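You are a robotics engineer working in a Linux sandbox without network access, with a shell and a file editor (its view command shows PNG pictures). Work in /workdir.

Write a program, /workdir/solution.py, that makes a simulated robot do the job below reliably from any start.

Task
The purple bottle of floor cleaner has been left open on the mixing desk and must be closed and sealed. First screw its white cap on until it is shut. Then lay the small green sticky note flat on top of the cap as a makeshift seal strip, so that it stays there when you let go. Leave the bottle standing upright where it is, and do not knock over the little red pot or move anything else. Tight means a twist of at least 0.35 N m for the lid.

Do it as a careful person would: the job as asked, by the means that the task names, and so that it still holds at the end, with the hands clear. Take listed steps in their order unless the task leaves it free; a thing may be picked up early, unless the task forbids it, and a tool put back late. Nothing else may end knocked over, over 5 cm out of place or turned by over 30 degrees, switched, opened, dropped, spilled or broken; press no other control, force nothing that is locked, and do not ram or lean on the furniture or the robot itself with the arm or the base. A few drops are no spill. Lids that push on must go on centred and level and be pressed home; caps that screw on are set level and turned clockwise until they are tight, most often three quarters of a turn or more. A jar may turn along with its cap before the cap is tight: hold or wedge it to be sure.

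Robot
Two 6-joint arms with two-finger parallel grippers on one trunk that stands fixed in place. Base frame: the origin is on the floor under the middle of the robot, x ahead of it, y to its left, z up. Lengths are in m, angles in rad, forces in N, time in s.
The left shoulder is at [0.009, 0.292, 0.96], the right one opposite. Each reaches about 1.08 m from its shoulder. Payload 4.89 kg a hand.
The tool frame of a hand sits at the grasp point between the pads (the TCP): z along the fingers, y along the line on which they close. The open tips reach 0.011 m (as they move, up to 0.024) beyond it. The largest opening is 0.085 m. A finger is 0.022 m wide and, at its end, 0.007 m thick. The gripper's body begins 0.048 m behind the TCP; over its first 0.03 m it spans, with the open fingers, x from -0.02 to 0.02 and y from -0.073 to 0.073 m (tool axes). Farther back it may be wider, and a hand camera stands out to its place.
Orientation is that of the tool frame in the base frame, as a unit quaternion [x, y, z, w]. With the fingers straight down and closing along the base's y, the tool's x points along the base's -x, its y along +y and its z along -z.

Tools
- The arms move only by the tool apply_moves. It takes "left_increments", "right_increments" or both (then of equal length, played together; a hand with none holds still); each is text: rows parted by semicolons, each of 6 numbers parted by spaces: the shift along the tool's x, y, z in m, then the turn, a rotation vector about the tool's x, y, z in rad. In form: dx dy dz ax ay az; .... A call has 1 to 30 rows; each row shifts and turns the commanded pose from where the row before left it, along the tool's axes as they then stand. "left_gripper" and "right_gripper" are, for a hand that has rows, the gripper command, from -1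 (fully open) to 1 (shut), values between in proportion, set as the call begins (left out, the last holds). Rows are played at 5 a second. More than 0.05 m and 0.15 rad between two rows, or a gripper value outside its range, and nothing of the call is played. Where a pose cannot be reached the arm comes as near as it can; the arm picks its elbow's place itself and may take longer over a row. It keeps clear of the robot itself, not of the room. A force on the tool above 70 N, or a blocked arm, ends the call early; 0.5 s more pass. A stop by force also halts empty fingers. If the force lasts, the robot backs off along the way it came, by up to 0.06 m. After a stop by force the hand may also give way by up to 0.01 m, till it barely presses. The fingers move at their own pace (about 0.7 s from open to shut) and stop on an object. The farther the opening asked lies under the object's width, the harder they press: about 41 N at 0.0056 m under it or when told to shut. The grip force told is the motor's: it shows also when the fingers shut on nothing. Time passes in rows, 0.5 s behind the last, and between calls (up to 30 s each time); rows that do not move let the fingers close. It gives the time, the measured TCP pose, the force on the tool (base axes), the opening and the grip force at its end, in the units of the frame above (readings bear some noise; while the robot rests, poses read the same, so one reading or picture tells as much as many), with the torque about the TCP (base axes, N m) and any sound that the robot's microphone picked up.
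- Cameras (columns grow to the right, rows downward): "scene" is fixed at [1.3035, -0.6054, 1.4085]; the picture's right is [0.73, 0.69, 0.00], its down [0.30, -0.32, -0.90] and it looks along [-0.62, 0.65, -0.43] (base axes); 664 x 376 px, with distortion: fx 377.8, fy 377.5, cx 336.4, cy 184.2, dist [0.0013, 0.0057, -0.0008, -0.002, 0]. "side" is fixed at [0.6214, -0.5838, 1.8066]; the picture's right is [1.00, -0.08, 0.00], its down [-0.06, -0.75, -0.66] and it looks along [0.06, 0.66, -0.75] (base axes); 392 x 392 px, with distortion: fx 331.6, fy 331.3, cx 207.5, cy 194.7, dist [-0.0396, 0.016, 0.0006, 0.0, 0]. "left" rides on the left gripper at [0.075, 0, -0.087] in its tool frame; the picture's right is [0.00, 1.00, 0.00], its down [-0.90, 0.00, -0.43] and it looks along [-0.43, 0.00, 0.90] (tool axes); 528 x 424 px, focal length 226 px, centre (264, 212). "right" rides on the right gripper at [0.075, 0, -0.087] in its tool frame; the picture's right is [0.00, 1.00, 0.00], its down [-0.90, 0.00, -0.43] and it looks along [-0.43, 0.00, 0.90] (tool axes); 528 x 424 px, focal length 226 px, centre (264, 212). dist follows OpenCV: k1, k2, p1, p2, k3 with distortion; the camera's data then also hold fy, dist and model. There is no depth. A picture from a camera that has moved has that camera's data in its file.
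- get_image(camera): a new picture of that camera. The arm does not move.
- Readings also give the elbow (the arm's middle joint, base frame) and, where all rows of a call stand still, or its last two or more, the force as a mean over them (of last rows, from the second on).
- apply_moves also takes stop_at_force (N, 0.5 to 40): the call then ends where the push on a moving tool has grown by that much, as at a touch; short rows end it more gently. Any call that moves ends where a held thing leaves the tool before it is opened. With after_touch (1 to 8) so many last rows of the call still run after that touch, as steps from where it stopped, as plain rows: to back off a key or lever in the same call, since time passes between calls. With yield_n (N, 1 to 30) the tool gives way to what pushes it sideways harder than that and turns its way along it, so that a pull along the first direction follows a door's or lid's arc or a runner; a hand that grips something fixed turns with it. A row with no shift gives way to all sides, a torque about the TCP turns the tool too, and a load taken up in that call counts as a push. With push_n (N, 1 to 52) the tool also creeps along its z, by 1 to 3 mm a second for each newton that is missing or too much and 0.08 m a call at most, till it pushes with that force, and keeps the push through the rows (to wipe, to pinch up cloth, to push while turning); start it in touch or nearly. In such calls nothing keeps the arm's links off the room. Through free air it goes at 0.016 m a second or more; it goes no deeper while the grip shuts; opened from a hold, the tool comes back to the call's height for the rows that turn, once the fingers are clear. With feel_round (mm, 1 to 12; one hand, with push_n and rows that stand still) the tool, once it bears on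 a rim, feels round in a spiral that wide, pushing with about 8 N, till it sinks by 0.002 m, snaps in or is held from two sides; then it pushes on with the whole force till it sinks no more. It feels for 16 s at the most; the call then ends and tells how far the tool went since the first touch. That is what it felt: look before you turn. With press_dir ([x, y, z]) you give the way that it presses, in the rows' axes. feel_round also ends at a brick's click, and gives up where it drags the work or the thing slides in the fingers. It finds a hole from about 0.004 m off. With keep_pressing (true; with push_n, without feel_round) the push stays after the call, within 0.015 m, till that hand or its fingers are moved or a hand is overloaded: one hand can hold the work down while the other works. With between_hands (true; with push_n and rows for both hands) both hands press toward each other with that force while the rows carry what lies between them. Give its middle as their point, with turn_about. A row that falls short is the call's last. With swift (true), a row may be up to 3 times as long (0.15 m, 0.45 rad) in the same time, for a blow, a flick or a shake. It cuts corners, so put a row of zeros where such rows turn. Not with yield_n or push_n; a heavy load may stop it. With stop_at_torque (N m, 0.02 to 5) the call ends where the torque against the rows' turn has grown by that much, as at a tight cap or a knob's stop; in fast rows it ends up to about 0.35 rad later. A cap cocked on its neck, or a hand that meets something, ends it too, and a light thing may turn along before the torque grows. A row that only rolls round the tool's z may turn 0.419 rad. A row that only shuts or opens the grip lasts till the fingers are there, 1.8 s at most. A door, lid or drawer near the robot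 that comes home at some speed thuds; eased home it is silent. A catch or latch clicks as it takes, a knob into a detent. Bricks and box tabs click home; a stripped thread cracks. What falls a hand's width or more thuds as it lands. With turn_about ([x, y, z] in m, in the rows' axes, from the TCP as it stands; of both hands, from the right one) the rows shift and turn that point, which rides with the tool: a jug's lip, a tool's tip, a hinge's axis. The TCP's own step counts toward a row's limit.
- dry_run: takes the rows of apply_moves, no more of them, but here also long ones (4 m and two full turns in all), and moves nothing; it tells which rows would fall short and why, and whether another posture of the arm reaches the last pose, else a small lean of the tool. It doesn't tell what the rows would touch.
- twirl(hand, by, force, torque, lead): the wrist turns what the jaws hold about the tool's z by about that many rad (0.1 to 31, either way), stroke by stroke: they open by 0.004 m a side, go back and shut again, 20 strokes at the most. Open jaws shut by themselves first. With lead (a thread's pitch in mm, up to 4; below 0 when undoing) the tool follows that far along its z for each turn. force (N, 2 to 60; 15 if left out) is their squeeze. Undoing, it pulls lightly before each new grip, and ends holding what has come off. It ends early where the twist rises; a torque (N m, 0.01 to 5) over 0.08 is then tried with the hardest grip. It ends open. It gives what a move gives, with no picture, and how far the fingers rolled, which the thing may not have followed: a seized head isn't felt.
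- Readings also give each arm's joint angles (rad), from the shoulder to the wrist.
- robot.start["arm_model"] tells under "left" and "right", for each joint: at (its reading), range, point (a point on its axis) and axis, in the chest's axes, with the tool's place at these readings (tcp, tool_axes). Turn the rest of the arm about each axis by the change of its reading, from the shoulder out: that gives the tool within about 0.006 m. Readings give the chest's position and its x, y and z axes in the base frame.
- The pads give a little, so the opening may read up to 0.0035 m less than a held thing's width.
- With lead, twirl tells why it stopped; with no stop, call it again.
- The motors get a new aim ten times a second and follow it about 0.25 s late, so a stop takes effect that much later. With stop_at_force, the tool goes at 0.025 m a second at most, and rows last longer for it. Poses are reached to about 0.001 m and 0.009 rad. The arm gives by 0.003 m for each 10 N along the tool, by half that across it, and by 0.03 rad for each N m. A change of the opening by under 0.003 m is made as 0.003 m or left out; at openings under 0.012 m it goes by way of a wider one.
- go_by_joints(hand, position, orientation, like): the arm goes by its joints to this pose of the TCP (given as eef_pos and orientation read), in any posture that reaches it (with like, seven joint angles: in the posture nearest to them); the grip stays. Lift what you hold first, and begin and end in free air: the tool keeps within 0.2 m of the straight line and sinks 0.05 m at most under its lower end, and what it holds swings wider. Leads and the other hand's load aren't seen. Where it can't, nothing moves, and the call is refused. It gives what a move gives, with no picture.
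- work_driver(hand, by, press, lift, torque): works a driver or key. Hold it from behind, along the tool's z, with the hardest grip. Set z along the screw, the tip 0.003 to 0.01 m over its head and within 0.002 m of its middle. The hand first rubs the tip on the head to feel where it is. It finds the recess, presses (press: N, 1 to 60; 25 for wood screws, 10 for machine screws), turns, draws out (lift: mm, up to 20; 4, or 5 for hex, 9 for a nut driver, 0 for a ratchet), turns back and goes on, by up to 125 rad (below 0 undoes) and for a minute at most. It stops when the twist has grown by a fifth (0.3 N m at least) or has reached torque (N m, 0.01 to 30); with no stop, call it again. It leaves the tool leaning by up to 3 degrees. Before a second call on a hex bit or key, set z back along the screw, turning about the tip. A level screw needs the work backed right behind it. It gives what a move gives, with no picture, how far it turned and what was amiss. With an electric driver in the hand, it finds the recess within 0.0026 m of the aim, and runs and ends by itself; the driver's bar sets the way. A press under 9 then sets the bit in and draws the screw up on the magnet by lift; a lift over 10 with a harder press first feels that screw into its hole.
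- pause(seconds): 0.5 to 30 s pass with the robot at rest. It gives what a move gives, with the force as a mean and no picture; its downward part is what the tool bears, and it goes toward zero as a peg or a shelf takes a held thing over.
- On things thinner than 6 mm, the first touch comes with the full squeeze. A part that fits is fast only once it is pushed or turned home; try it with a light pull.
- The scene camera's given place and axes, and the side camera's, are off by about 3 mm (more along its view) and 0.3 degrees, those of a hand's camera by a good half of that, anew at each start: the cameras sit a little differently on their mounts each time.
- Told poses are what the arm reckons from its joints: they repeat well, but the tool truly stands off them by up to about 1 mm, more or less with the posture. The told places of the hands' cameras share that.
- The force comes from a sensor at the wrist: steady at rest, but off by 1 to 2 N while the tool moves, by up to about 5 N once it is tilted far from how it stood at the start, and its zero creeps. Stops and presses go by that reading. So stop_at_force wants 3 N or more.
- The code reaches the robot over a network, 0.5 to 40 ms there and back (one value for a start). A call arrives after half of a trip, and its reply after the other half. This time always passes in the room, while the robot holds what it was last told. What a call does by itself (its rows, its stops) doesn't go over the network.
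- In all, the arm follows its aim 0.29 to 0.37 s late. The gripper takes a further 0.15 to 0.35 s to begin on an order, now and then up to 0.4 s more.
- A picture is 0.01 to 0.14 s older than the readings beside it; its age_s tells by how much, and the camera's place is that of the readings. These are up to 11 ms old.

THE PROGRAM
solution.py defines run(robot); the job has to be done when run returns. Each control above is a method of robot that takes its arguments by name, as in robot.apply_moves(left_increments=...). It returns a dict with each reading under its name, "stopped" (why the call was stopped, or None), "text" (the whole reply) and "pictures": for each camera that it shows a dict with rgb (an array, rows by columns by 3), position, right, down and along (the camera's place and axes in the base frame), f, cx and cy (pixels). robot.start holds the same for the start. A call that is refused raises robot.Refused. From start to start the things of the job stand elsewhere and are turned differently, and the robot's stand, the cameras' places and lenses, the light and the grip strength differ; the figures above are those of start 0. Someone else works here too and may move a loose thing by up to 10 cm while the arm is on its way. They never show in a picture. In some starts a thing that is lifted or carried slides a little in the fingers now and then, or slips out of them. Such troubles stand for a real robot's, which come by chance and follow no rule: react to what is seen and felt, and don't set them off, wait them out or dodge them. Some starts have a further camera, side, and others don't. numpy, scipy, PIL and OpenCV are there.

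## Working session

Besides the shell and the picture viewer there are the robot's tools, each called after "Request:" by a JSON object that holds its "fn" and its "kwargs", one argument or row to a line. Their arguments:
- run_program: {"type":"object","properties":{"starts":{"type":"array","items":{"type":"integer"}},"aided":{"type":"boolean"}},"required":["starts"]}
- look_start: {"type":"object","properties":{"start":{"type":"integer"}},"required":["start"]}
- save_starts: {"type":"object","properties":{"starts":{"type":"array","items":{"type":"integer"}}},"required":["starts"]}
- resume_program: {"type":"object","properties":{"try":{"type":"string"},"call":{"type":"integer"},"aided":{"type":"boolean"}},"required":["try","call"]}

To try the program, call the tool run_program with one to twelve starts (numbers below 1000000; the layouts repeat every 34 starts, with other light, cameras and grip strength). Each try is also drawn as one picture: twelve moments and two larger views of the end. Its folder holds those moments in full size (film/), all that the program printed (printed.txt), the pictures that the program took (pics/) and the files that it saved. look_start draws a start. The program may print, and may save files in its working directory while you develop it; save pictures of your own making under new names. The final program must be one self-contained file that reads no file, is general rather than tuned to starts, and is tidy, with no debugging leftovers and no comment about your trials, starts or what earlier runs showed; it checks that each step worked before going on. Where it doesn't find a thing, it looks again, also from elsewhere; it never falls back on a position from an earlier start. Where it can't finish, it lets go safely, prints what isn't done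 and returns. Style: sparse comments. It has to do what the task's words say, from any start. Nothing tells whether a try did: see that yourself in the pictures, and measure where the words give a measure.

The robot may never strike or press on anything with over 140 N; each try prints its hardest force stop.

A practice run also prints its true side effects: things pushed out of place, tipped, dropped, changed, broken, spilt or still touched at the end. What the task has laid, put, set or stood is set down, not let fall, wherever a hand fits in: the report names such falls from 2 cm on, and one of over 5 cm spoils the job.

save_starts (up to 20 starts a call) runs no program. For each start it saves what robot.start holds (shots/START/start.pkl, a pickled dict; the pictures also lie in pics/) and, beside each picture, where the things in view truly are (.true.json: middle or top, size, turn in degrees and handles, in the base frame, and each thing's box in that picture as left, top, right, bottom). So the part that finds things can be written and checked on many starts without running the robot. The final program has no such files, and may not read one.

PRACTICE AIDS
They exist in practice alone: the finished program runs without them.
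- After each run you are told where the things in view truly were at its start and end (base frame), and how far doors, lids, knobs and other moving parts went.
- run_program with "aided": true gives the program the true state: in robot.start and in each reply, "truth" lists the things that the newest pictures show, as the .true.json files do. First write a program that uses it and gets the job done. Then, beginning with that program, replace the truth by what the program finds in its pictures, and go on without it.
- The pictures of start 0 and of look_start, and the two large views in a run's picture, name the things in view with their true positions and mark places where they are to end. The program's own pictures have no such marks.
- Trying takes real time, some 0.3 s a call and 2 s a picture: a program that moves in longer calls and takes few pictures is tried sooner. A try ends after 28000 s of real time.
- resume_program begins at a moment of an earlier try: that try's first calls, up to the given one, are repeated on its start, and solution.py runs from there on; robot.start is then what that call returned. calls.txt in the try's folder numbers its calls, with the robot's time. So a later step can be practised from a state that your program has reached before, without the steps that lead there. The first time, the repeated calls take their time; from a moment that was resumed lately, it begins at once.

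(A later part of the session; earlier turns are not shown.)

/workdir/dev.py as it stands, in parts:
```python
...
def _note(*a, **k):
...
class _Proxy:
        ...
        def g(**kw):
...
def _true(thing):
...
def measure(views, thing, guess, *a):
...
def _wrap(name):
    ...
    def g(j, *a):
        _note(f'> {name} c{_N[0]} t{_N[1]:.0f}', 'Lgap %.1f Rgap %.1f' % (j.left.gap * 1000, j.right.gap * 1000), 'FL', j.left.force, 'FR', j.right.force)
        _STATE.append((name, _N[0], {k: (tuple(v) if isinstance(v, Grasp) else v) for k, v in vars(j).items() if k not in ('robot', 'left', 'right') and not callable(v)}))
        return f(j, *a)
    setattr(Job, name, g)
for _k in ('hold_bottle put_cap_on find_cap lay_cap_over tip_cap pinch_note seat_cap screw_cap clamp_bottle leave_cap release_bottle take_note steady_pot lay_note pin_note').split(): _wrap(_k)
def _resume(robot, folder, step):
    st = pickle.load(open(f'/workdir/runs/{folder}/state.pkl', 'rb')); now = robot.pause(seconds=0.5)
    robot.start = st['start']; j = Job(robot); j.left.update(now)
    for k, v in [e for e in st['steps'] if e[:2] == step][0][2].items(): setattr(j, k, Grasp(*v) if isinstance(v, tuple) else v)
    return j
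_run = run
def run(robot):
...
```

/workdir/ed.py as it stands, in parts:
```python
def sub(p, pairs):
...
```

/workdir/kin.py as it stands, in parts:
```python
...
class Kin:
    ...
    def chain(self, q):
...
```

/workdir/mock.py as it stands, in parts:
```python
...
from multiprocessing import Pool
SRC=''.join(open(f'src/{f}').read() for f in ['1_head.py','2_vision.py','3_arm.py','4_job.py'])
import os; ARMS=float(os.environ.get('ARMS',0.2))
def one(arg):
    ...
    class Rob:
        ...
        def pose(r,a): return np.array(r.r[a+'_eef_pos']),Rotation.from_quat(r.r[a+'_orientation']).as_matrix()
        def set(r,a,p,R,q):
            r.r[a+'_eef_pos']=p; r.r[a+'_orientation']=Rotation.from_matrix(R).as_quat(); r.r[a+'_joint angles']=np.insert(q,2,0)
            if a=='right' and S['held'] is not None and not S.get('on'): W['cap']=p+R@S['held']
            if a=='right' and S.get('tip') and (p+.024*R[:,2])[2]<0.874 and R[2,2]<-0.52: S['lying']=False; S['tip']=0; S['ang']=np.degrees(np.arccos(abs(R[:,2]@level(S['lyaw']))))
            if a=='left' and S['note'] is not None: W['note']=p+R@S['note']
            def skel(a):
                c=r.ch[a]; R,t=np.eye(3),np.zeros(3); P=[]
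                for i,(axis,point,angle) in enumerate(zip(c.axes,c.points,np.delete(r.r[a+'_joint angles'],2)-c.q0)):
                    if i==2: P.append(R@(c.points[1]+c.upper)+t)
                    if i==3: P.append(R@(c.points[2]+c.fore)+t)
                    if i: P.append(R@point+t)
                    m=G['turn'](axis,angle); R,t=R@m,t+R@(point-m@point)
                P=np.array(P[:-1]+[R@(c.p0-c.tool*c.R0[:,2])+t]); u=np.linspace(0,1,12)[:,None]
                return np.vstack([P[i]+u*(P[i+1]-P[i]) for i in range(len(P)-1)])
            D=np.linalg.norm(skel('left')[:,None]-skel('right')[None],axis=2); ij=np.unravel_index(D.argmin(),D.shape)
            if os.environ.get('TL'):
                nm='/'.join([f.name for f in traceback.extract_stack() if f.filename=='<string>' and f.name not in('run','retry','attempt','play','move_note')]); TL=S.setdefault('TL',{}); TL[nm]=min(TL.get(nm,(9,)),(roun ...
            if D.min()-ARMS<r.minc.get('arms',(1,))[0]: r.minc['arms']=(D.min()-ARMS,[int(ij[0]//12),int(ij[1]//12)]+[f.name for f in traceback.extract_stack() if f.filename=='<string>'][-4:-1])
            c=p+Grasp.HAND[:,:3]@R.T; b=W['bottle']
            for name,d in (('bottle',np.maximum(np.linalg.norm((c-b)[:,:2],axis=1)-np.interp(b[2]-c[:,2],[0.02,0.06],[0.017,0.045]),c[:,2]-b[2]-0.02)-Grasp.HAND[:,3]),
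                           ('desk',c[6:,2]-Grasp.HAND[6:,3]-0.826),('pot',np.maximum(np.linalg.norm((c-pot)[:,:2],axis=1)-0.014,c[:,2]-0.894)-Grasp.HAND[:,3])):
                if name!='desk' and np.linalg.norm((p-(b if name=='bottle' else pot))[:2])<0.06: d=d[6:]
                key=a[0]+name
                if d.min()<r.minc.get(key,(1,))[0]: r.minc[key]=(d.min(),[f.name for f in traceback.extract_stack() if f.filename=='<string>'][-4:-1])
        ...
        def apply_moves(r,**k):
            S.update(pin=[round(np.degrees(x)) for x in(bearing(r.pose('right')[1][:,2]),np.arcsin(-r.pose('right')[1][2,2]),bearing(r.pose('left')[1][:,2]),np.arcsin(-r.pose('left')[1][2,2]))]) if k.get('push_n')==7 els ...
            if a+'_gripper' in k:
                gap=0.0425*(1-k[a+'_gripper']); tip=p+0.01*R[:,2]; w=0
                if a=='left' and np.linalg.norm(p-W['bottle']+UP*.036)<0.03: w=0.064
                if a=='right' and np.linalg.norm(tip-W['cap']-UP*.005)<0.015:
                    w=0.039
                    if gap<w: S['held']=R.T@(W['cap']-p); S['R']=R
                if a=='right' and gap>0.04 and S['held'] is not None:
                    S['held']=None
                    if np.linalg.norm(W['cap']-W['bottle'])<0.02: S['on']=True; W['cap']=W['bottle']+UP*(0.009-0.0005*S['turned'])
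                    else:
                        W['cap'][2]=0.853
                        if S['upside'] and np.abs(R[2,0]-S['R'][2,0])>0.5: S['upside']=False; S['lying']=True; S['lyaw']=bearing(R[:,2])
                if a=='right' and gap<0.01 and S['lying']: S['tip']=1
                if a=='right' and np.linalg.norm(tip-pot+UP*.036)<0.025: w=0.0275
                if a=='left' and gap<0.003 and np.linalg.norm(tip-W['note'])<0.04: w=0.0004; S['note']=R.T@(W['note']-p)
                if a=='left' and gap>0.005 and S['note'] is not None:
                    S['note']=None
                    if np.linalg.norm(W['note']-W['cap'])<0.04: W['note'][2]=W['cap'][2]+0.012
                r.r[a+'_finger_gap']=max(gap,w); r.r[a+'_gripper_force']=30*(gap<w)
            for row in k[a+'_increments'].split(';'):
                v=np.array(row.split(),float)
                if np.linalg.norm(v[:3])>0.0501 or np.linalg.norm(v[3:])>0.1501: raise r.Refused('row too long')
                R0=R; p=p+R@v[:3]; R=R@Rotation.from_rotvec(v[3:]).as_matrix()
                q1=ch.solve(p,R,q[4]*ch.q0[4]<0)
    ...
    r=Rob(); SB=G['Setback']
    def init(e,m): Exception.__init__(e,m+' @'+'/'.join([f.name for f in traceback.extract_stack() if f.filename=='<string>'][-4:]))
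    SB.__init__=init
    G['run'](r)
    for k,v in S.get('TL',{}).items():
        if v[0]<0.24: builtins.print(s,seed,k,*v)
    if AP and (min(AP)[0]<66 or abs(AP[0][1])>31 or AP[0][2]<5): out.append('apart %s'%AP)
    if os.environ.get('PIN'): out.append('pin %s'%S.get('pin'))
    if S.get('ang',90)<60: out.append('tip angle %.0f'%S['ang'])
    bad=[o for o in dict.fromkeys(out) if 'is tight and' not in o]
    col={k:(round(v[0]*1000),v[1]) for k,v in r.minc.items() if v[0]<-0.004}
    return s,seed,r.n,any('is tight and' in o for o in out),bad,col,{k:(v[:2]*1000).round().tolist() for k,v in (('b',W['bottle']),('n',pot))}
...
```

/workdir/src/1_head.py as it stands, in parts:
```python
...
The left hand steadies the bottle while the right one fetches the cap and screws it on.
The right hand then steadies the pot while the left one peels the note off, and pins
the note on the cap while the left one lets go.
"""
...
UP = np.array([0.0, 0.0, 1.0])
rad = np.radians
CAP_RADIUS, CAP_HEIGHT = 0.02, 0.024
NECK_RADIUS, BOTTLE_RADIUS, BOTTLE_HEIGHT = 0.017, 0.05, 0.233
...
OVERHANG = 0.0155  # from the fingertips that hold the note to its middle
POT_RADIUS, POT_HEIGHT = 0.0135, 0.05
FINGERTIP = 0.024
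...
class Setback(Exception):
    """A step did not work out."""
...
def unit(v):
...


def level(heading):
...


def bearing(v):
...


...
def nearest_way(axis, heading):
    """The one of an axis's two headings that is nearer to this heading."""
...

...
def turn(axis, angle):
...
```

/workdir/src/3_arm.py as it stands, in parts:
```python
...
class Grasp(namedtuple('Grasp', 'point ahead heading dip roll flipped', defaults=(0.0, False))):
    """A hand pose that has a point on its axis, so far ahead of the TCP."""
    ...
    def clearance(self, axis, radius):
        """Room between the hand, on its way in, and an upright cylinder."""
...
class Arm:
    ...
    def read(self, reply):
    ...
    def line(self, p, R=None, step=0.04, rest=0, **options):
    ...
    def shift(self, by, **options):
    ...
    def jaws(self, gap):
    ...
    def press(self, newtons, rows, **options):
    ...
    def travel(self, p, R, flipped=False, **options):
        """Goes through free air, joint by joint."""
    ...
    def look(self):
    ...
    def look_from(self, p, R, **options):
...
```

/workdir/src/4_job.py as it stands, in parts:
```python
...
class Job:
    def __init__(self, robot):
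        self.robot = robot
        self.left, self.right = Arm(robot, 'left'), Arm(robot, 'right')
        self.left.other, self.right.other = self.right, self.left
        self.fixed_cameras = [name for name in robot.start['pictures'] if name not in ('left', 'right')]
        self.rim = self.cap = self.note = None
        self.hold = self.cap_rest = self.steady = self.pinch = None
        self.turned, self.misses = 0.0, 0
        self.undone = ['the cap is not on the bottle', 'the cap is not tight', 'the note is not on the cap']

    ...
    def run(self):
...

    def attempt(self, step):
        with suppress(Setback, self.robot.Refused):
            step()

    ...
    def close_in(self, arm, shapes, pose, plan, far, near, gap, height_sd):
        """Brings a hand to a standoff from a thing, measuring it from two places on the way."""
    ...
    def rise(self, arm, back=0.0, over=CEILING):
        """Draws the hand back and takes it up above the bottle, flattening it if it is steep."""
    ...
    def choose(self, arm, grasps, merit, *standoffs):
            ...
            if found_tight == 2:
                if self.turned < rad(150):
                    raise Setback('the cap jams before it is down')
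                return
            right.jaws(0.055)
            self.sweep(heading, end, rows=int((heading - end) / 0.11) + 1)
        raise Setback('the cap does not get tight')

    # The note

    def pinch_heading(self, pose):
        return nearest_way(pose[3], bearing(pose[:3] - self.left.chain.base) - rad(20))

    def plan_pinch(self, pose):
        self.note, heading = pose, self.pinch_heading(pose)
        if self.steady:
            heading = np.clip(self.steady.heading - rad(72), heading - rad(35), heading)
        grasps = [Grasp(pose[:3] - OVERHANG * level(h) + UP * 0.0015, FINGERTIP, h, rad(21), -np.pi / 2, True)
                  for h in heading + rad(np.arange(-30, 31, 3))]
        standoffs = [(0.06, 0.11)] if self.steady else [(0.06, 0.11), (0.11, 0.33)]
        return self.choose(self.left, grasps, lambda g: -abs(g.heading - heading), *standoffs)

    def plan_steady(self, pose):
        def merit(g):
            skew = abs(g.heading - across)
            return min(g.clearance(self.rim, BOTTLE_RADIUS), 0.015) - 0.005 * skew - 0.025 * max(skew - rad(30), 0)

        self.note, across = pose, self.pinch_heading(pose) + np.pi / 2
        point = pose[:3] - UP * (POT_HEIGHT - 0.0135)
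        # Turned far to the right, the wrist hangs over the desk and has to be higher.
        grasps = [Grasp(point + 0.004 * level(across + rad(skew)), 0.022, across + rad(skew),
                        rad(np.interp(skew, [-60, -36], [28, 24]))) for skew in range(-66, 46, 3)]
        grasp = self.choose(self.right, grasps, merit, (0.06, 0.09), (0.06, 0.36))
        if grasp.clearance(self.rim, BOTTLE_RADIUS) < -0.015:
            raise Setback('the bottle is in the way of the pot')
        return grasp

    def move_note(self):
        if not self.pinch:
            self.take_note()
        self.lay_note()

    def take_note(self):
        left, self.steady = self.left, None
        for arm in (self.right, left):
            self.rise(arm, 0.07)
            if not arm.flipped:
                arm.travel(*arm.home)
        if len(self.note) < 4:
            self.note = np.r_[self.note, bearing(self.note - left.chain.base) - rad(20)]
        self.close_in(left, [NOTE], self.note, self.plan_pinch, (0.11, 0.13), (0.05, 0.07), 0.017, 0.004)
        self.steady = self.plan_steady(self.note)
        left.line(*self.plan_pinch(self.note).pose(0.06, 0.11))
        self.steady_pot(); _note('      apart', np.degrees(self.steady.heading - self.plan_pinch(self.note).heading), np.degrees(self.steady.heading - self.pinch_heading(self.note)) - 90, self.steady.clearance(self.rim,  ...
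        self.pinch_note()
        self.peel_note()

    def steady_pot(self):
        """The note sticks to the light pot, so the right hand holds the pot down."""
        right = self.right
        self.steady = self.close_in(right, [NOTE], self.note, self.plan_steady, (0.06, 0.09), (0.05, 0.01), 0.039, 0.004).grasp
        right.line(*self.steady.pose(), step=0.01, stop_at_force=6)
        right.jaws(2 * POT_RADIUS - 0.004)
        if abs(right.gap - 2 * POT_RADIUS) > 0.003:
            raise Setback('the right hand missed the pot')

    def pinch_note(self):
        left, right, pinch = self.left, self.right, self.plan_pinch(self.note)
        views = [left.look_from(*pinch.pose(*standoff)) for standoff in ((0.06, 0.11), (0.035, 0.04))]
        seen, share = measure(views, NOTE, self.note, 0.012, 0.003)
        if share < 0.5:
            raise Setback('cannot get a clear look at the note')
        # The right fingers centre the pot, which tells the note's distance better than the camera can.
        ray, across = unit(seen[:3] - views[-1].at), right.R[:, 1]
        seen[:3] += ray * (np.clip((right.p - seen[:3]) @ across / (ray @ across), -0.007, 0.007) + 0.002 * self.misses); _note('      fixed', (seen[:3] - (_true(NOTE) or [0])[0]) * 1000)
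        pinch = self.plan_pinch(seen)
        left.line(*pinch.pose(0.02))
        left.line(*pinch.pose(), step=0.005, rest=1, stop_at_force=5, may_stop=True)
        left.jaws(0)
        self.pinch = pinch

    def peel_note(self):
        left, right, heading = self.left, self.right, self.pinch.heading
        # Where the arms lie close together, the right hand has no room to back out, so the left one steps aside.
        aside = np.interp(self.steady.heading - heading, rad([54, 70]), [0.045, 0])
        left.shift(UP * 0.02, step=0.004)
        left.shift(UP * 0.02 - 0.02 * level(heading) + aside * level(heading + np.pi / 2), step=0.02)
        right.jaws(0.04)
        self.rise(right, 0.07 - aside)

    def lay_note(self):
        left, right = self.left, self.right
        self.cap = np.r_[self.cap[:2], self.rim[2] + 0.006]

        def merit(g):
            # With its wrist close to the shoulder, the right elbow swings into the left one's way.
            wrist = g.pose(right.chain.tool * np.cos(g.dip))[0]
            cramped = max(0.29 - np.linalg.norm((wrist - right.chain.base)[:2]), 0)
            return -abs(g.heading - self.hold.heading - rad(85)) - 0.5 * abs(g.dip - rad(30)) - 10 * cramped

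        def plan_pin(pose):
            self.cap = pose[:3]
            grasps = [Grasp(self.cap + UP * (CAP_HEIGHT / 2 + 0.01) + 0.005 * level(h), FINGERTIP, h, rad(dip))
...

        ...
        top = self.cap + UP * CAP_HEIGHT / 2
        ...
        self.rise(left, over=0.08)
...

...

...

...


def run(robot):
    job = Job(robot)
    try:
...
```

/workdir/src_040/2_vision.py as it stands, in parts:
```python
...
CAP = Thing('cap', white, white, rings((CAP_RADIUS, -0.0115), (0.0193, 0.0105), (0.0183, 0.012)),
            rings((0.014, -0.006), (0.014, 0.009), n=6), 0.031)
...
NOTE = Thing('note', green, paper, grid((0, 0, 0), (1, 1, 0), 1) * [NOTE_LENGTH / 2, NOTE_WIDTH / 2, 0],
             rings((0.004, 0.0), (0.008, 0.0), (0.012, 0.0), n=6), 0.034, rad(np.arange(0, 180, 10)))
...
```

```bash
cd /workdir && python - <<'E'
s=open('src/4_job.py').read()
a=s.index('    # The note\n'); b=s.index('\ndef run(robot):')
new='''    # The note

    def share_work(self, carrier):
        """One hand carries the note, the other helps. The carrier's camera faces away from the helper."""
        self.carrier, self.helper, self.steady = carrier, carrier.other, None
        self.sense = 1 if carrier is self.left else -1

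    def carrying(self, middle, heading, dip):
        return Grasp(middle - OVERHANG * level(heading), FINGERTIP, heading, dip, -self.sense * np.pi / 2, self.sense > 0)

    def helping(self, point, ahead, heading, dip):
        return Grasp(point + 0.0055 * level(heading), ahead, heading, dip, 0.0, self.sense < 0)

    def lengthwise(self, pose):
        return nearest_way(pose[3], bearing(pose[:3] - self.left.chain.base) - rad(20))

    def plan_pinch(self, pose):
        self.note, heading = pose, self.lengthwise(pose)
        if self.steady:
            heading = self.steady.heading - self.sense * max(self.sense * (self.steady.heading - heading), rad(70))
        grasps = [self.carrying(pose[:3] + UP * 0.0015, h, rad(21)) for h in heading + rad(np.arange(-30, 31, 3))]
        standoffs = [(0.06, 0.11)] if self.steady else [(0.06, 0.11), (0.11, 0.33)]
        return self.choose(self.carrier, grasps, lambda g: -abs(g.heading - heading), *standoffs)

    def plan_steady(self, pose):
        self.note, heading = pose, self.lengthwise(pose) + rad(90 if self.helper is self.right else -27)
        foot = pose[:3] - UP * (POT_HEIGHT - 0.0135)
        grasps = [self.helping(foot, 0.022, h, rad(24)) for h in heading + rad(np.arange(-30, 33, 3))]
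        return self.choose(self.helper, grasps, lambda g: min(g.clearance(self.rim, BOTTLE_RADIUS), 0.015)
                           - 0.005 * abs(g.heading - heading), (0.1, 0.09), (0.1, 0.36))

    def plan_pin(self, pose):
        def merit(g):
            # With its wrist close to the shoulder, an elbow swings into the other arm's way.
            wrist = g.pose(chain.tool * np.cos(g.dip))[0]
            cramped = max(0.29 - np.linalg.norm((wrist - chain.base)[:2]), 0)
            return -abs(g.heading - heading) - max(rad(30) - g.dip, (g.dip - rad(30)) / 2) - 10 * cramped

        self.cap, chain = pose[:3], self.helper.chain
        heading = self.hold.heading + rad(85) * (self.helper is self.right)
        grasps = [self.helping(self.cap + UP * (CAP_HEIGHT / 2 + 0.01), FINGERTIP, h, rad(dip))
                  for h in heading + rad(np.arange(-40, 41, 2)) for dip in (20, 25, 30, 45, 55)]
        return self.choose(self.helper, grasps, merit, (-0.005, 0.025), (0.09, 0.03), (0.09, 0.12))

    def plan_lay(self, pin):
        heading = pin.heading - self.sense * rad(84)
        grasps = [self.carrying(self.cap + UP * (CAP_HEIGHT / 2 + 0.009), h, rad(dip))
                  for h in heading + rad(np.arange(-14, 15, 2)) for dip in (0, 4, 8, 12)]
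        return self.choose(self.carrier, grasps, lambda g: g.dip - 0.2 * abs(g.heading - heading), (-0.006, 0.02), (0.08, 0.04))

    def move_note(self):
        if not self.pinch:
            self.find_note()
            self.steady_pot()
            self.pinch_note()
            self.peel_note()
        self.lay_note()

    def find_note(self):
        """Measures the note, and gives it to the right hand if the bottle bars that one from the pot."""
        left = self.left
        self.share_work(left)
        for arm in (self.right, left):
            self.rise(arm, 0.07)
            if not arm.flipped:
                arm.travel(*arm.home)
        if len(self.note) < 4:
            self.note = np.r_[self.note, bearing(self.note - left.chain.base) - rad(20)]
        self.close_in(left, [NOTE], self.note, self.plan_pinch, (0.11, 0.13), (0.05, 0.07), 0.019, 0.004)
        left.shift(UP * 0.05 - 0.05 * level(bearing(left.R[:, 2])))
        for carrier in (left, self.right):
            self.share_work(carrier)
            with suppress(Setback):
                self.steady = self.plan_steady(self.note)
                apart = abs(self.steady.heading - self.plan_pinch(self.note).heading)
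                if self.steady.clearance(self.rim, BOTTLE_RADIUS) > 0 and apart > rad(58):
                    return
        raise Setback('there is no room for both hands at the pot')

    def steady_pot(self):
        """The note sticks to the light pot, so the helper holds the pot down."""
        helper = self.helper
        self.steady = self.close_in(helper, [NOTE], self.note, self.plan_steady, (0.1, 0.09), (0.05, 0.01), 0.045, 0.004).grasp
        helper.line(*self.steady.pose(), step=0.01, stop_at_force=6)
        helper.jaws(2 * POT_RADIUS - 0.004)
        if abs(helper.gap - 2 * POT_RADIUS) > 0.003:
            raise Setback(f'the {helper.side} hand missed the pot')

    def pinch_note(self):
        carrier, helper, pinch = self.carrier, self.helper, self.plan_pinch(self.note)
        if carrier.p[2] > self.rim[2]:
            carrier.travel(*pinch.pose(0.06, self.ceiling - pinch.point[2]), pinch.flipped, gap=0.019)
        views = [carrier.look_from(*pinch.pose(*standoff)) for standoff in ((0.06, 0.11), (0.035, 0.04))]
        seen, share = measure(views, NOTE, self.note, 0.012, 0.003)
        if share < 0.5:
            raise Setback('cannot get a clear look at the note')
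        # The helper's fingers centre the pot, which tells the note's distance better than the camera can.
        ray, across = unit(seen[:3] - views[-1].at), helper.R[:, 1]
        seen[:3] += ray * (np.clip((helper.p - seen[:3]) @ across / (ray @ across), -0.007, 0.007) + 0.002 * self.misses)
        pinch = self.plan_pinch(seen)
        carrier.line(*pinch.pose(0.02))
        carrier.line(*pinch.pose(), step=0.005, rest=1, stop_at_force=5, may_stop=True)
        carrier.jaws(0)
        self.pinch = pinch

    def peel_note(self):
        self.carrier.shift(UP * 0.02, step=0.004)
        self.carrier.shift(UP * 0.02 - 0.02 * level(self.pinch.heading), step=0.02)
        self.helper.jaws(0.045)
        self.rise(self.helper, 0.08)

    def lay_note(self):
        carrier, helper = self.carrier, self.helper
        self.cap = np.r_[self.cap[:2], self.rim[2] + 0.006]
        if carrier is self.right:
            # It lies below the left hand's way to the cap, so it goes first.
            self.rise(carrier, over=0.08)
            carrier.travel(*self.plan_lay(self.plan_pin(self.cap)).pose(0.08, 0.04))
        pin = self.close_in(helper, [CAP], self.cap, self.plan_pin, (0.09, 0.02), (0.045, 0.045), 0.06, 0.003).grasp
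        lay, top = self.plan_lay(pin), self.cap + UP * CAP_HEIGHT / 2
        self.rise(carrier, over=0.08)
        carrier.travel(*lay.pose(0.03, 0.035), lay.flipped)
        carrier.line(*lay.pose(0, 0.012), rest=2)
        held = NOTE._replace(hull=NOTE.hull @ turn((0, 1, 0), -lay.dip), cut=(-0.008, -1, -1),
                             yaws=lay.heading + rad(np.arange(-60, 61, 10)))
        seen, share = measure([helper.look()], held, top + UP * (0.021 - OVERHANG * np.tan(lay.dip)), 0.02, 0.002)
        if share < 0.5 and carrier.gap < 0.0002:
            self.pinch, self.misses = None, self.misses + 1
            raise Setback('the note is not in the hand')
        off_centre = np.clip((top - seen[:3]) * [1, 1, 0], -0.01, 0.01) * (share >= 0.5) + 0.002 * level(lay.heading)
        carrier.line(*lay._replace(point=lay.point + off_centre).pose(), step=0.004, stop_at_force=4, may_stop=True)
        self.pin_note(pin._replace(point=pin.point + 0.003 * level(lay.heading)))
        view = helper.look_from(*pin.pose(0.04, 0.04), gap=0.06)
        seen, share = measure([view], NOTE, top, 0.03, 0.002)
        if share < 0.4 or np.linalg.norm((seen[:3] - top)[:2]) > 0.015:
            raise Setback('the note is not seen on the cap')
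        self.pinch = None

    def pin_note(self, pin):
        """The glue clings to the lower finger, so the helper's fingertip keeps the note down as the carrier leaves."""
        carrier, helper = self.carrier, self.helper
        helper.line(*pin.pose(0, 0.02), gap=0, rest=3)
        helper.shift(-UP * 0.03, step=0.003, stop_at_force=4, may_stop=True)
        helper.press(7, 4, keep_pressing=True)
        carrier.shift(UP * 0.005, gap=0.012, step=0.002, rest=2)
        carrier.shift(-0.03 * level(bearing(carrier.R[:, 2])), step=0.006)
        self.rise(carrier, 0.06)
        helper.shift(UP * 0.02, step=0.007)

    def leave_note(self):
        self.carrier.jaws(0 if self.pinch else 0.015)
        self.helper.jaws(max(self.helper.gap, 0.045))
        for arm in (self.carrier, self.helper):
            self.attempt(self.rise, arm, 0.07)

    def put_note_back(self):
        carrier = self.carrier
        if self.pinch:
            carrier.travel(*self.pinch.pose(0.03, self.ceiling - self.pinch.point[2]), self.pinch.flipped)
            carrier.line(*self.pinch.pose(0, 0.02))
            carrier.line(*self.pinch.pose(), step=0.004, stop_at_force=4, may_stop=True)
            carrier.jaws(0.015)
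            self.rise(carrier, 0.05)

'''
open('src/4_job.py','w').write(s[:a]+new+s[b:])
from ed import sub
sub('4_job.py',[
('''    def attempt(self, step):
        with suppress(Setback, self.robot.Refused):
            step()''','''    def attempt(self, step, *args):
        with suppress(Setback, self.robot.Refused):
            step(*args)'''),
("        self.hold = self.cap_rest = self.steady = self.pinch = None\n","        self.hold = self.cap_rest = self.pinch = None\n        self.share_work(self.left)\n"),
])
sub('1_head.py',[('''The right hand then steadies the pot while the left one peels the note off, and pins
the note on the cap while the left one lets go.''','''Then one hand steadies the pot while the other peels the note off, and pins the note
on the cap while the other lets go.''')])
d=open('dev.py').read().replace('take_note steady_pot','find_note steady_pot peel_note').replace("('robot', 'left', 'right')","('robot', 'left', 'right', 'carrier', 'helper')").replace("    return j\n","    j.carrier, j.helper = (j.left, j.right)[::j.sense]\n    return j\n")
d+='''_pn = Job.pinch_note
def _pinch(j):
    _pn(j); t = _true(NOTE)
    _note('      fixed', j.carrier.side, 'apart %.0f' % np.degrees(j.steady.heading - j.pinch.heading), t and (j.note[:3] - t[0]) * 1000)
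Job.pinch_note = _pinch
'''
open('dev.py','w').write(d)
m=open('mock.py').read()
m=m.replace("if a=='left' and S['note'] is not None: W['note']","if a==S.get('ca') and S['note'] is not None: W['note']").replace("if a=='right' and np.linalg.norm(tip-pot+UP*.036)<0.025","if abs(R[2,1])<0.5 and np.linalg.norm(tip-pot+UP*.036)<0.025").replace("if a=='left' and gap<0.003 and np.linalg.norm(tip-W['note'])<0.04: w=0.0004;","if abs(R[2,1])>0.5 and gap<0.003 and np.linalg.norm(tip-W['note'])<0.04: S['ca']=a; w=0.0004;").replace("if a=='left' and gap>0.005 and S['note'] is not None","if a==S.get('ca') and gap>0.005 and S['note'] is not None")
m=m.replace("    if S.get('ang',90)<60","    if S.get('ca')=='right': out.append('swapped')\n    if S.get('ang',90)<60")
m=m.replace("if a=='right' and np.linalg.norm(tip-W['cap']-UP*.005)<0.015:","if a=='right' and abs(R[2,1])<0.5 and np.linalg.norm(tip-W['cap']-UP*.005)<0.015:")
open('mock.py','w').write(m)
E
ARMS=0.18 python mock.py all 3; TL=1 PIN=1 python mock.py 6 1
```

```text
6 0 OK ['swapped']  
27 0 OK [] {'arms': (-54, [5, 0, 'attempt', 'rise', 'line'])} 
102 of 102 clean 96 calls 272
6 0 OK ['pin [44, 12, -40, 30]', 'swapped']  
1 of 1 clean 0 calls 172
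```

```bash
cd /workdir && ls && cat mk.sh rs.sh && wc -l src/* && cat src/1_head.py
```

```text
__pycache__
arm.py
by.py
crop.py
dev.py
dev.txt
e1.py
e10.py
e2.py
e3.py
e4.py
e5.py
e6.py
e7.py
e8.py
e9.py
early.py
ed.py
exp.txt
kin.py
logsheet.py
lv.py
mk.sh
mock.py
mont.py
ov.py
pics
prof.py
reach.py
reach2.py
reach3.py
reach4.py
reach5.py
rel.py
rem.py
rem2.py
rot.py
rs.sh
runs
sheet.py
shots
sm.py
solution.py
src
src_031
src_040
start0
t1.py
t10.py
t11.py
t12.py
t13.py
t14.py
t15.py
t16.py
t17.py
t18.py
t2.py
t3.py
t4.py
t5.py
t6.py
t7.py
t8.py
t9.py
tab.py
tplan.py
tv1.py
v
vis0.py
vis1.py
x1.py
x2.py
x3.py
x4.py
x5.py
x6.py
zoom.py
#!/bin/sh
cd /workdir; cat src/[1-4]_*.py > solution.py; [ "$1" = dev ] && cat dev.py >> solution.py; python -m py_compile solution.py
#!/bin/sh
# usage: rs.sh folder step call 'python code using j'
cd /workdir; ./mk.sh dev
cat >> solution.py <<X

def _run(robot):
    j = _resume(robot, '$1', ('$2', $3)); _N[0] += $3
    L, A = j.left, j.right
    def show(tag, cam='scene'):
        robot.get_image(camera=cam); _note('##', tag, [(n, t['centre'], t['yaw'], t['tilt']) for n, t in _TRUTH.items() if n in ('lid', 'sticky note', 'earplug pot')], 'gaps %.1f %.1f' % (L.gap * 1000, A.gap * 1000), L.force, A.force)
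    def after(obj, name, cam='scene'):
        f = getattr(obj, name)
        def g(*a, **k): r = f(*a, **k); show(name, cam); return r
        setattr(obj, name, g)
    try:
        exec("""$4""", {**globals(), **locals()})
    except Setback as e: print('Setback', e)
X
   85 src/1_head.py
  207 src/2_vision.py
  183 src/3_arm.py
  560 src/4_job.py
 1035 total
"""Screws the cap onto the floor cleaner, then lays the sticky note on top of the cap.

The left hand steadies the bottle while the right one fetches the cap and screws it on.
Then one hand steadies the pot while the other peels the note off, and pins the note
on the cap while the other lets go.
"""
from collections import namedtuple
from contextlib import suppress
from itertools import groupby

import cv2
import numpy as np
from scipy.spatial.transform import Rotation

UP = np.array([0.0, 0.0, 1.0])
rad = np.radians

CAP_RADIUS, CAP_HEIGHT = 0.02, 0.024
NECK_RADIUS, BOTTLE_RADIUS, BOTTLE_HEIGHT = 0.017, 0.05, 0.233
NOTE_LENGTH, NOTE_WIDTH = 0.046, 0.03
OVERHANG = 0.0155  # from the fingertips that hold the note to its middle
POT_RADIUS, POT_HEIGHT = 0.0135, 0.05
FINGERTIP = 0.024
CEILING = 0.14  # height over the bottle's rim at which the hands travel
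TIGHT, TIGHT_ENOUGH = 0.52, 0.43


class Setback(Exception):
    """A step did not work out."""


# Geometry

def unit(v):
    return np.asarray(v, float) / np.linalg.norm(v)


def level(heading):
    return np.array([np.cos(heading), np.sin(heading), 0.0])


def bearing(v):
    return np.arctan2(v[1], v[0])


def wrap(angle):
    return (angle + np.pi) % (2 * np.pi) - np.pi


def nearest_way(axis, heading):
    """The one of an axis's two headings that is nearer to this heading."""
    return heading + wrap(2 * (axis - heading)) / 2


def cross(a, b):
    return np.array([a[1] * b[2] - a[2] * b[1], a[2] * b[0] - a[0] * b[2], a[0] * b[1] - a[1] * b[0]])


def turn(axis, angle):
    x, y, z = axis
    k = np.array([[0, -z, y], [z, 0, -x], [-y, x, 0]])
    return np.eye(3) + np.sin(angle) * k + (1 - np.cos(angle)) * k @ k


def angle_about(axis, a, b):
    return np.arctan2(axis @ cross(a, b), a @ b - (a @ axis) * (b @ axis))


def aim(heading, dip, roll=0.0):
    """Tool axes for fingers along heading, dip below level. Unrolled, the camera is on top."""
    z = level(heading) * np.cos(dip) - UP * np.sin(dip)
    y = level(heading - np.pi / 2)
    return np.column_stack([cross(y, z), y, z]) @ turn(UP, roll)


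def rings(*sections, n=48):
    around = np.array([level(a) for a in np.arange(n) * 2 * np.pi / n])
    return np.vstack([around * radius + UP * height for radius, height in sections])


def grid(middle, span, step):
    axes = [m + np.arange(-round(s / step), round(s / step) + 1) * step for m, s in zip(middle, span)]
    return np.stack(np.meshgrid(*axes), -1).reshape(-1, 3).astype(np.float32)
```

```bash
cd /workdir && cat src/3_arm.py
```

```text
# Arms

class Chain:
    """Kinematics of one six-joint arm."""

    JOINTS = [0, 1, 3, 4, 5, 6]

    def __init__(self, start, side):
        model = start['arm_model'][side]
        chest, origin = np.array(start['chest axes']).T, np.array(start['chest position'])
        self.q0, self.limits = np.array(model['at'])[self.JOINTS], np.array(model['range'])[self.JOINTS]
        self.points = np.array(model['point'])[self.JOINTS] @ chest.T + origin
        self.axes = np.array([unit(chest @ a) for a in np.array(model['axis'])[self.JOINTS]])
        self.p0 = chest @ model['tcp'] + origin
        self.R0 = Rotation.from_matrix(chest @ np.array(model['tool_axes']).T).as_matrix()
        self.base, normal = self.points[0], self.axes[1]
        self.tool = (self.p0 - self.points[4]) @ self.R0[:, 2]
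        wrist = self.p0 - self.tool * self.R0[:, 2]
        self.drop = (wrist - self.points[4]) @ self.axes[4]
        self.offset = (wrist - self.base) @ normal
        self.upper, self.fore = (v - (v @ normal) * normal for v in np.diff(self.points[1:4], axis=0))

    def pose(self, q):
        R, t = np.eye(3), np.zeros(3)
        for axis, point, angle in zip(self.axes, self.points, q - self.q0):
            r = turn(axis, angle)
            R, t = R @ r, t + R @ (point - r @ point)
        return R @ self.p0 + t, R @ self.R0

    def solve(self, p, R, flipped, spare=0.001):
        """Joint angles for a pose, or None if it is not within reach with so much to spare."""
        axes, z, z0 = self.axes, R[:, 2], self.R0[:, 2]
        wrist = p - self.tool * z - self.base
        span = np.hypot(*wrist[:2])
        if span < abs(self.offset) + 0.05:
            return None
        normal = level(bearing(wrist) + np.arccos(self.offset / span))
        fifth = cross(normal, z)
        if np.linalg.norm(fifth) < 0.12 + 15 * spare:
            return None
        fifth = unit(fifth) * np.sign(cross(axes[1], z0) @ axes[4]) * (-1 if flipped else 1)
        d = np.zeros(6)
        d[0] = angle_about(axes[0], axes[1], normal)
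        frame = turn(axes[0], d[0])
        target = frame.T @ (wrist - self.drop * fifth)
        target -= (target @ axes[1]) * axes[1]
        a, b, c = (np.linalg.norm(v) for v in (self.upper, self.fore, target))
        if not abs(a - b) < c < a + b - spare:
            return None
        d[2] = np.arccos((c * c - a * a - b * b) / (2 * a * b)) - angle_about(axes[1], self.upper, self.fore)
        d[1] = angle_about(axes[1], self.upper + turn(axes[1], d[2]) @ self.fore, target)
        frame = frame @ turn(axes[1], d[1] + d[2])
        for i, before, after in ((3, axes[4], fifth), (4, z0, z), (5, self.R0[:, 0], R[:, 0])):
            d[i] = angle_about(axes[i], before, frame.T @ after)
            frame = frame @ turn(axes[i], d[i])
        middle = self.limits.mean(1)
        q = wrap(self.q0 + d - middle) + middle
        return q if np.all(np.abs(q - middle) < np.ptp(self.limits, axis=1) / 2 - 10 * spare) else None


class Grasp(namedtuple('Grasp', 'point ahead heading dip roll flipped', defaults=(0.0, False))):
    """A hand pose that has a point on its axis, so far ahead of the TCP."""

    # Spheres round the hand: x, y, z in tool axes and radius.
    HAND = np.array([[0, s * y, z, r] for s in (-1, 1) for y, z, r in
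                     ((0.024, 0.01, 0.012), (0.032, -0.025, 0.016), (0.048, -0.065, 0.02))]
                    + [[x, 0, -0.11, 0.03] for x in (-0.06, 0.06)]
                    + [[0, 0, z, r] for z, r in ((-0.11, 0.045), (-0.17, 0.045), (-0.25, 0.065))])

    def pose(self, back=0.0, up=0.0):
        R = aim(self.heading, self.dip, self.roll)
        return self.point - self.ahead * R[:, 2] - back * level(self.heading) + up * UP, R

    def clearance(self, axis, radius):
        """Room between the hand, on its way in, and an upright cylinder."""
        centres = np.array([p + self.HAND[:, :3] @ R.T for p, R in map(self.pose, (0, 0.04, 0.08, 0.12))])
        return np.min(np.linalg.norm((centres - axis)[..., :2], axis=2) - self.HAND[:, 3]) - radius


class Arm:
    def __init__(self, robot, side):
        self.robot, self.side, self.other = robot, side, None
        self.chain = Chain(robot.start, side)
        self.read(robot.start)
        self.home = self.goal = self.p, self.R

    def read(self, reply):
        def value(name):
            return np.array(reply[f'{self.side}_{name}'])

        self.p, self.R = value('eef_pos'), Rotation.from_quat(value('orientation')).as_matrix()
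        self.force = value('mean force' if f'{self.side}_mean force' in reply else 'ft_force')
        self.load = np.r_[self.force, value('ft_torque')]
        self.gap, self.grip = float(value('finger_gap')), value('gripper_force')
        self.q = value('joint angles')[Chain.JOINTS]
        self.flipped = self.q[4] * self.chain.q0[4] < 0

    def update(self, reply):
        for arm in (self, self.other):
            arm.read(reply)
            arm.goal = arm.p, arm.R

    def play(self, poses, gap=None, may_stop=False, **options):
        """Follows the poses; tells whether it got to the last one."""
        if gap is not None:
            options[f'{self.side}_gripper'] = float(np.clip(1 - gap / 0.0425, -1, 1))
        while poses:
            batch = [self.goal] + poses[:30]
            rows = [np.r_[R.T @ (p1 - p), Rotation.from_matrix(R.T @ R1).as_rotvec()]
                    for (p, R), (p1, R1) in zip(batch, batch[1:])]
            options[f'{self.side}_increments'] = '; '.join(' '.join(f'{v:.6f}' for v in row) for row in rows)
            reply = self.robot.apply_moves(**options)
            self.update(reply)
            trouble = reply['stopped']
            if any('out of reach' in key for key in reply) and np.linalg.norm(self.p - batch[-1][0]) > 0.004:
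                trouble = trouble or 'fell short of its place'
            if trouble and f'({self.other.side} hand): the held thing left' in trouble:
                poses = poses[np.argmin([np.abs(p - self.p).sum() + np.abs(R - self.R).sum() for p, R in batch[1:]]):]
                continue
            if trouble and not may_stop:
                raise Setback(f'the {self.side} hand {trouble}')
            if trouble:
                return False
            if 'push_n' not in options:
                self.goal = batch[-1]
            poses = poses[30:]
        return True

    def line(self, p, R=None, step=0.04, rest=0, **options):
        p0, R0 = self.goal
        spin = Rotation.from_matrix(R0.T @ (R0 if R is None else R)).as_rotvec()
        n = int(np.ceil(max(1, np.linalg.norm(p - p0) / step, np.linalg.norm(spin) / 0.12)))
        poses = [(p0 + (p - p0) * t, R0 @ Rotation.from_rotvec(spin * t).as_matrix()) for t in np.arange(1, n + 1) / n]
        return self.play(poses + poses[-1:] * rest, **options)

    def shift(self, by, **options):
        return self.line(self.goal[0] + by, **options)

    def wait(self, rows=2, **options):
        return self.play([self.goal] * rows, **options)

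    def jaws(self, gap):
        self.wait(1, gap=gap, may_stop=True)

    def press(self, newtons, rows, **options):
        self.wait(rows, push_n=newtons, press_dir=(-self.goal[1][2]).tolist(), may_stop=True, **options)

    def travel(self, p, R, flipped=False, **options):
        """Goes through free air, joint by joint."""
        q = self.chain.solve(p, R, flipped)
        if q is None:
            raise Setback(f'the {self.side} hand cannot reach its place')
        if flipped != self.flipped:
            self.update(self.robot.go_by_joints(hand=self.side, position=p.tolist(), like=np.insert(q, 2, 0).tolist(),
                                                orientation=Rotation.from_matrix(R).as_quat().tolist()))
        else:
            n = int(np.abs(q - self.q).sum() / 0.015) + 2
            poses = [self.goal]
            for pose in map(self.chain.pose, np.linspace(self.q, q, n)):
                p0, R0 = poses[-1]
                if np.linalg.norm(pose[0] - p0) > 0.03 or Rotation.from_matrix(R0.T @ pose[1]).magnitude() > 0.1:
                    poses.append(pose)
            self.play(poses[1:])
        self.line(p, R, **options)

    def reaches(self, grasp, *standoffs):
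        """Whether the grasp and these standoffs from it lie within one sweep of the wrist."""
        joints = [self.chain.solve(*grasp.pose(*s), grasp.flipped, 0.006) for s in ((0, 0),) + standoffs]
        return all(q is not None for q in joints) and np.ptp(joints, axis=0).max() < 2

    def first_reached(self, poses):
        joints = (self.chain.solve(*pose, self.flipped, 0.006) for pose in poses)
        return next((pose for pose, q in zip(poses, joints) if q is not None and np.abs(q - self.q).max() < 2), poses[-1])

    def look(self):
        return View(self.robot.get_image(camera=self.side)['pictures'][self.side])

    def look_from(self, p, R, **options):
        self.line(p, R, rest=2, **options)
        self.goal = self.p, self.R
        return self.look()
```

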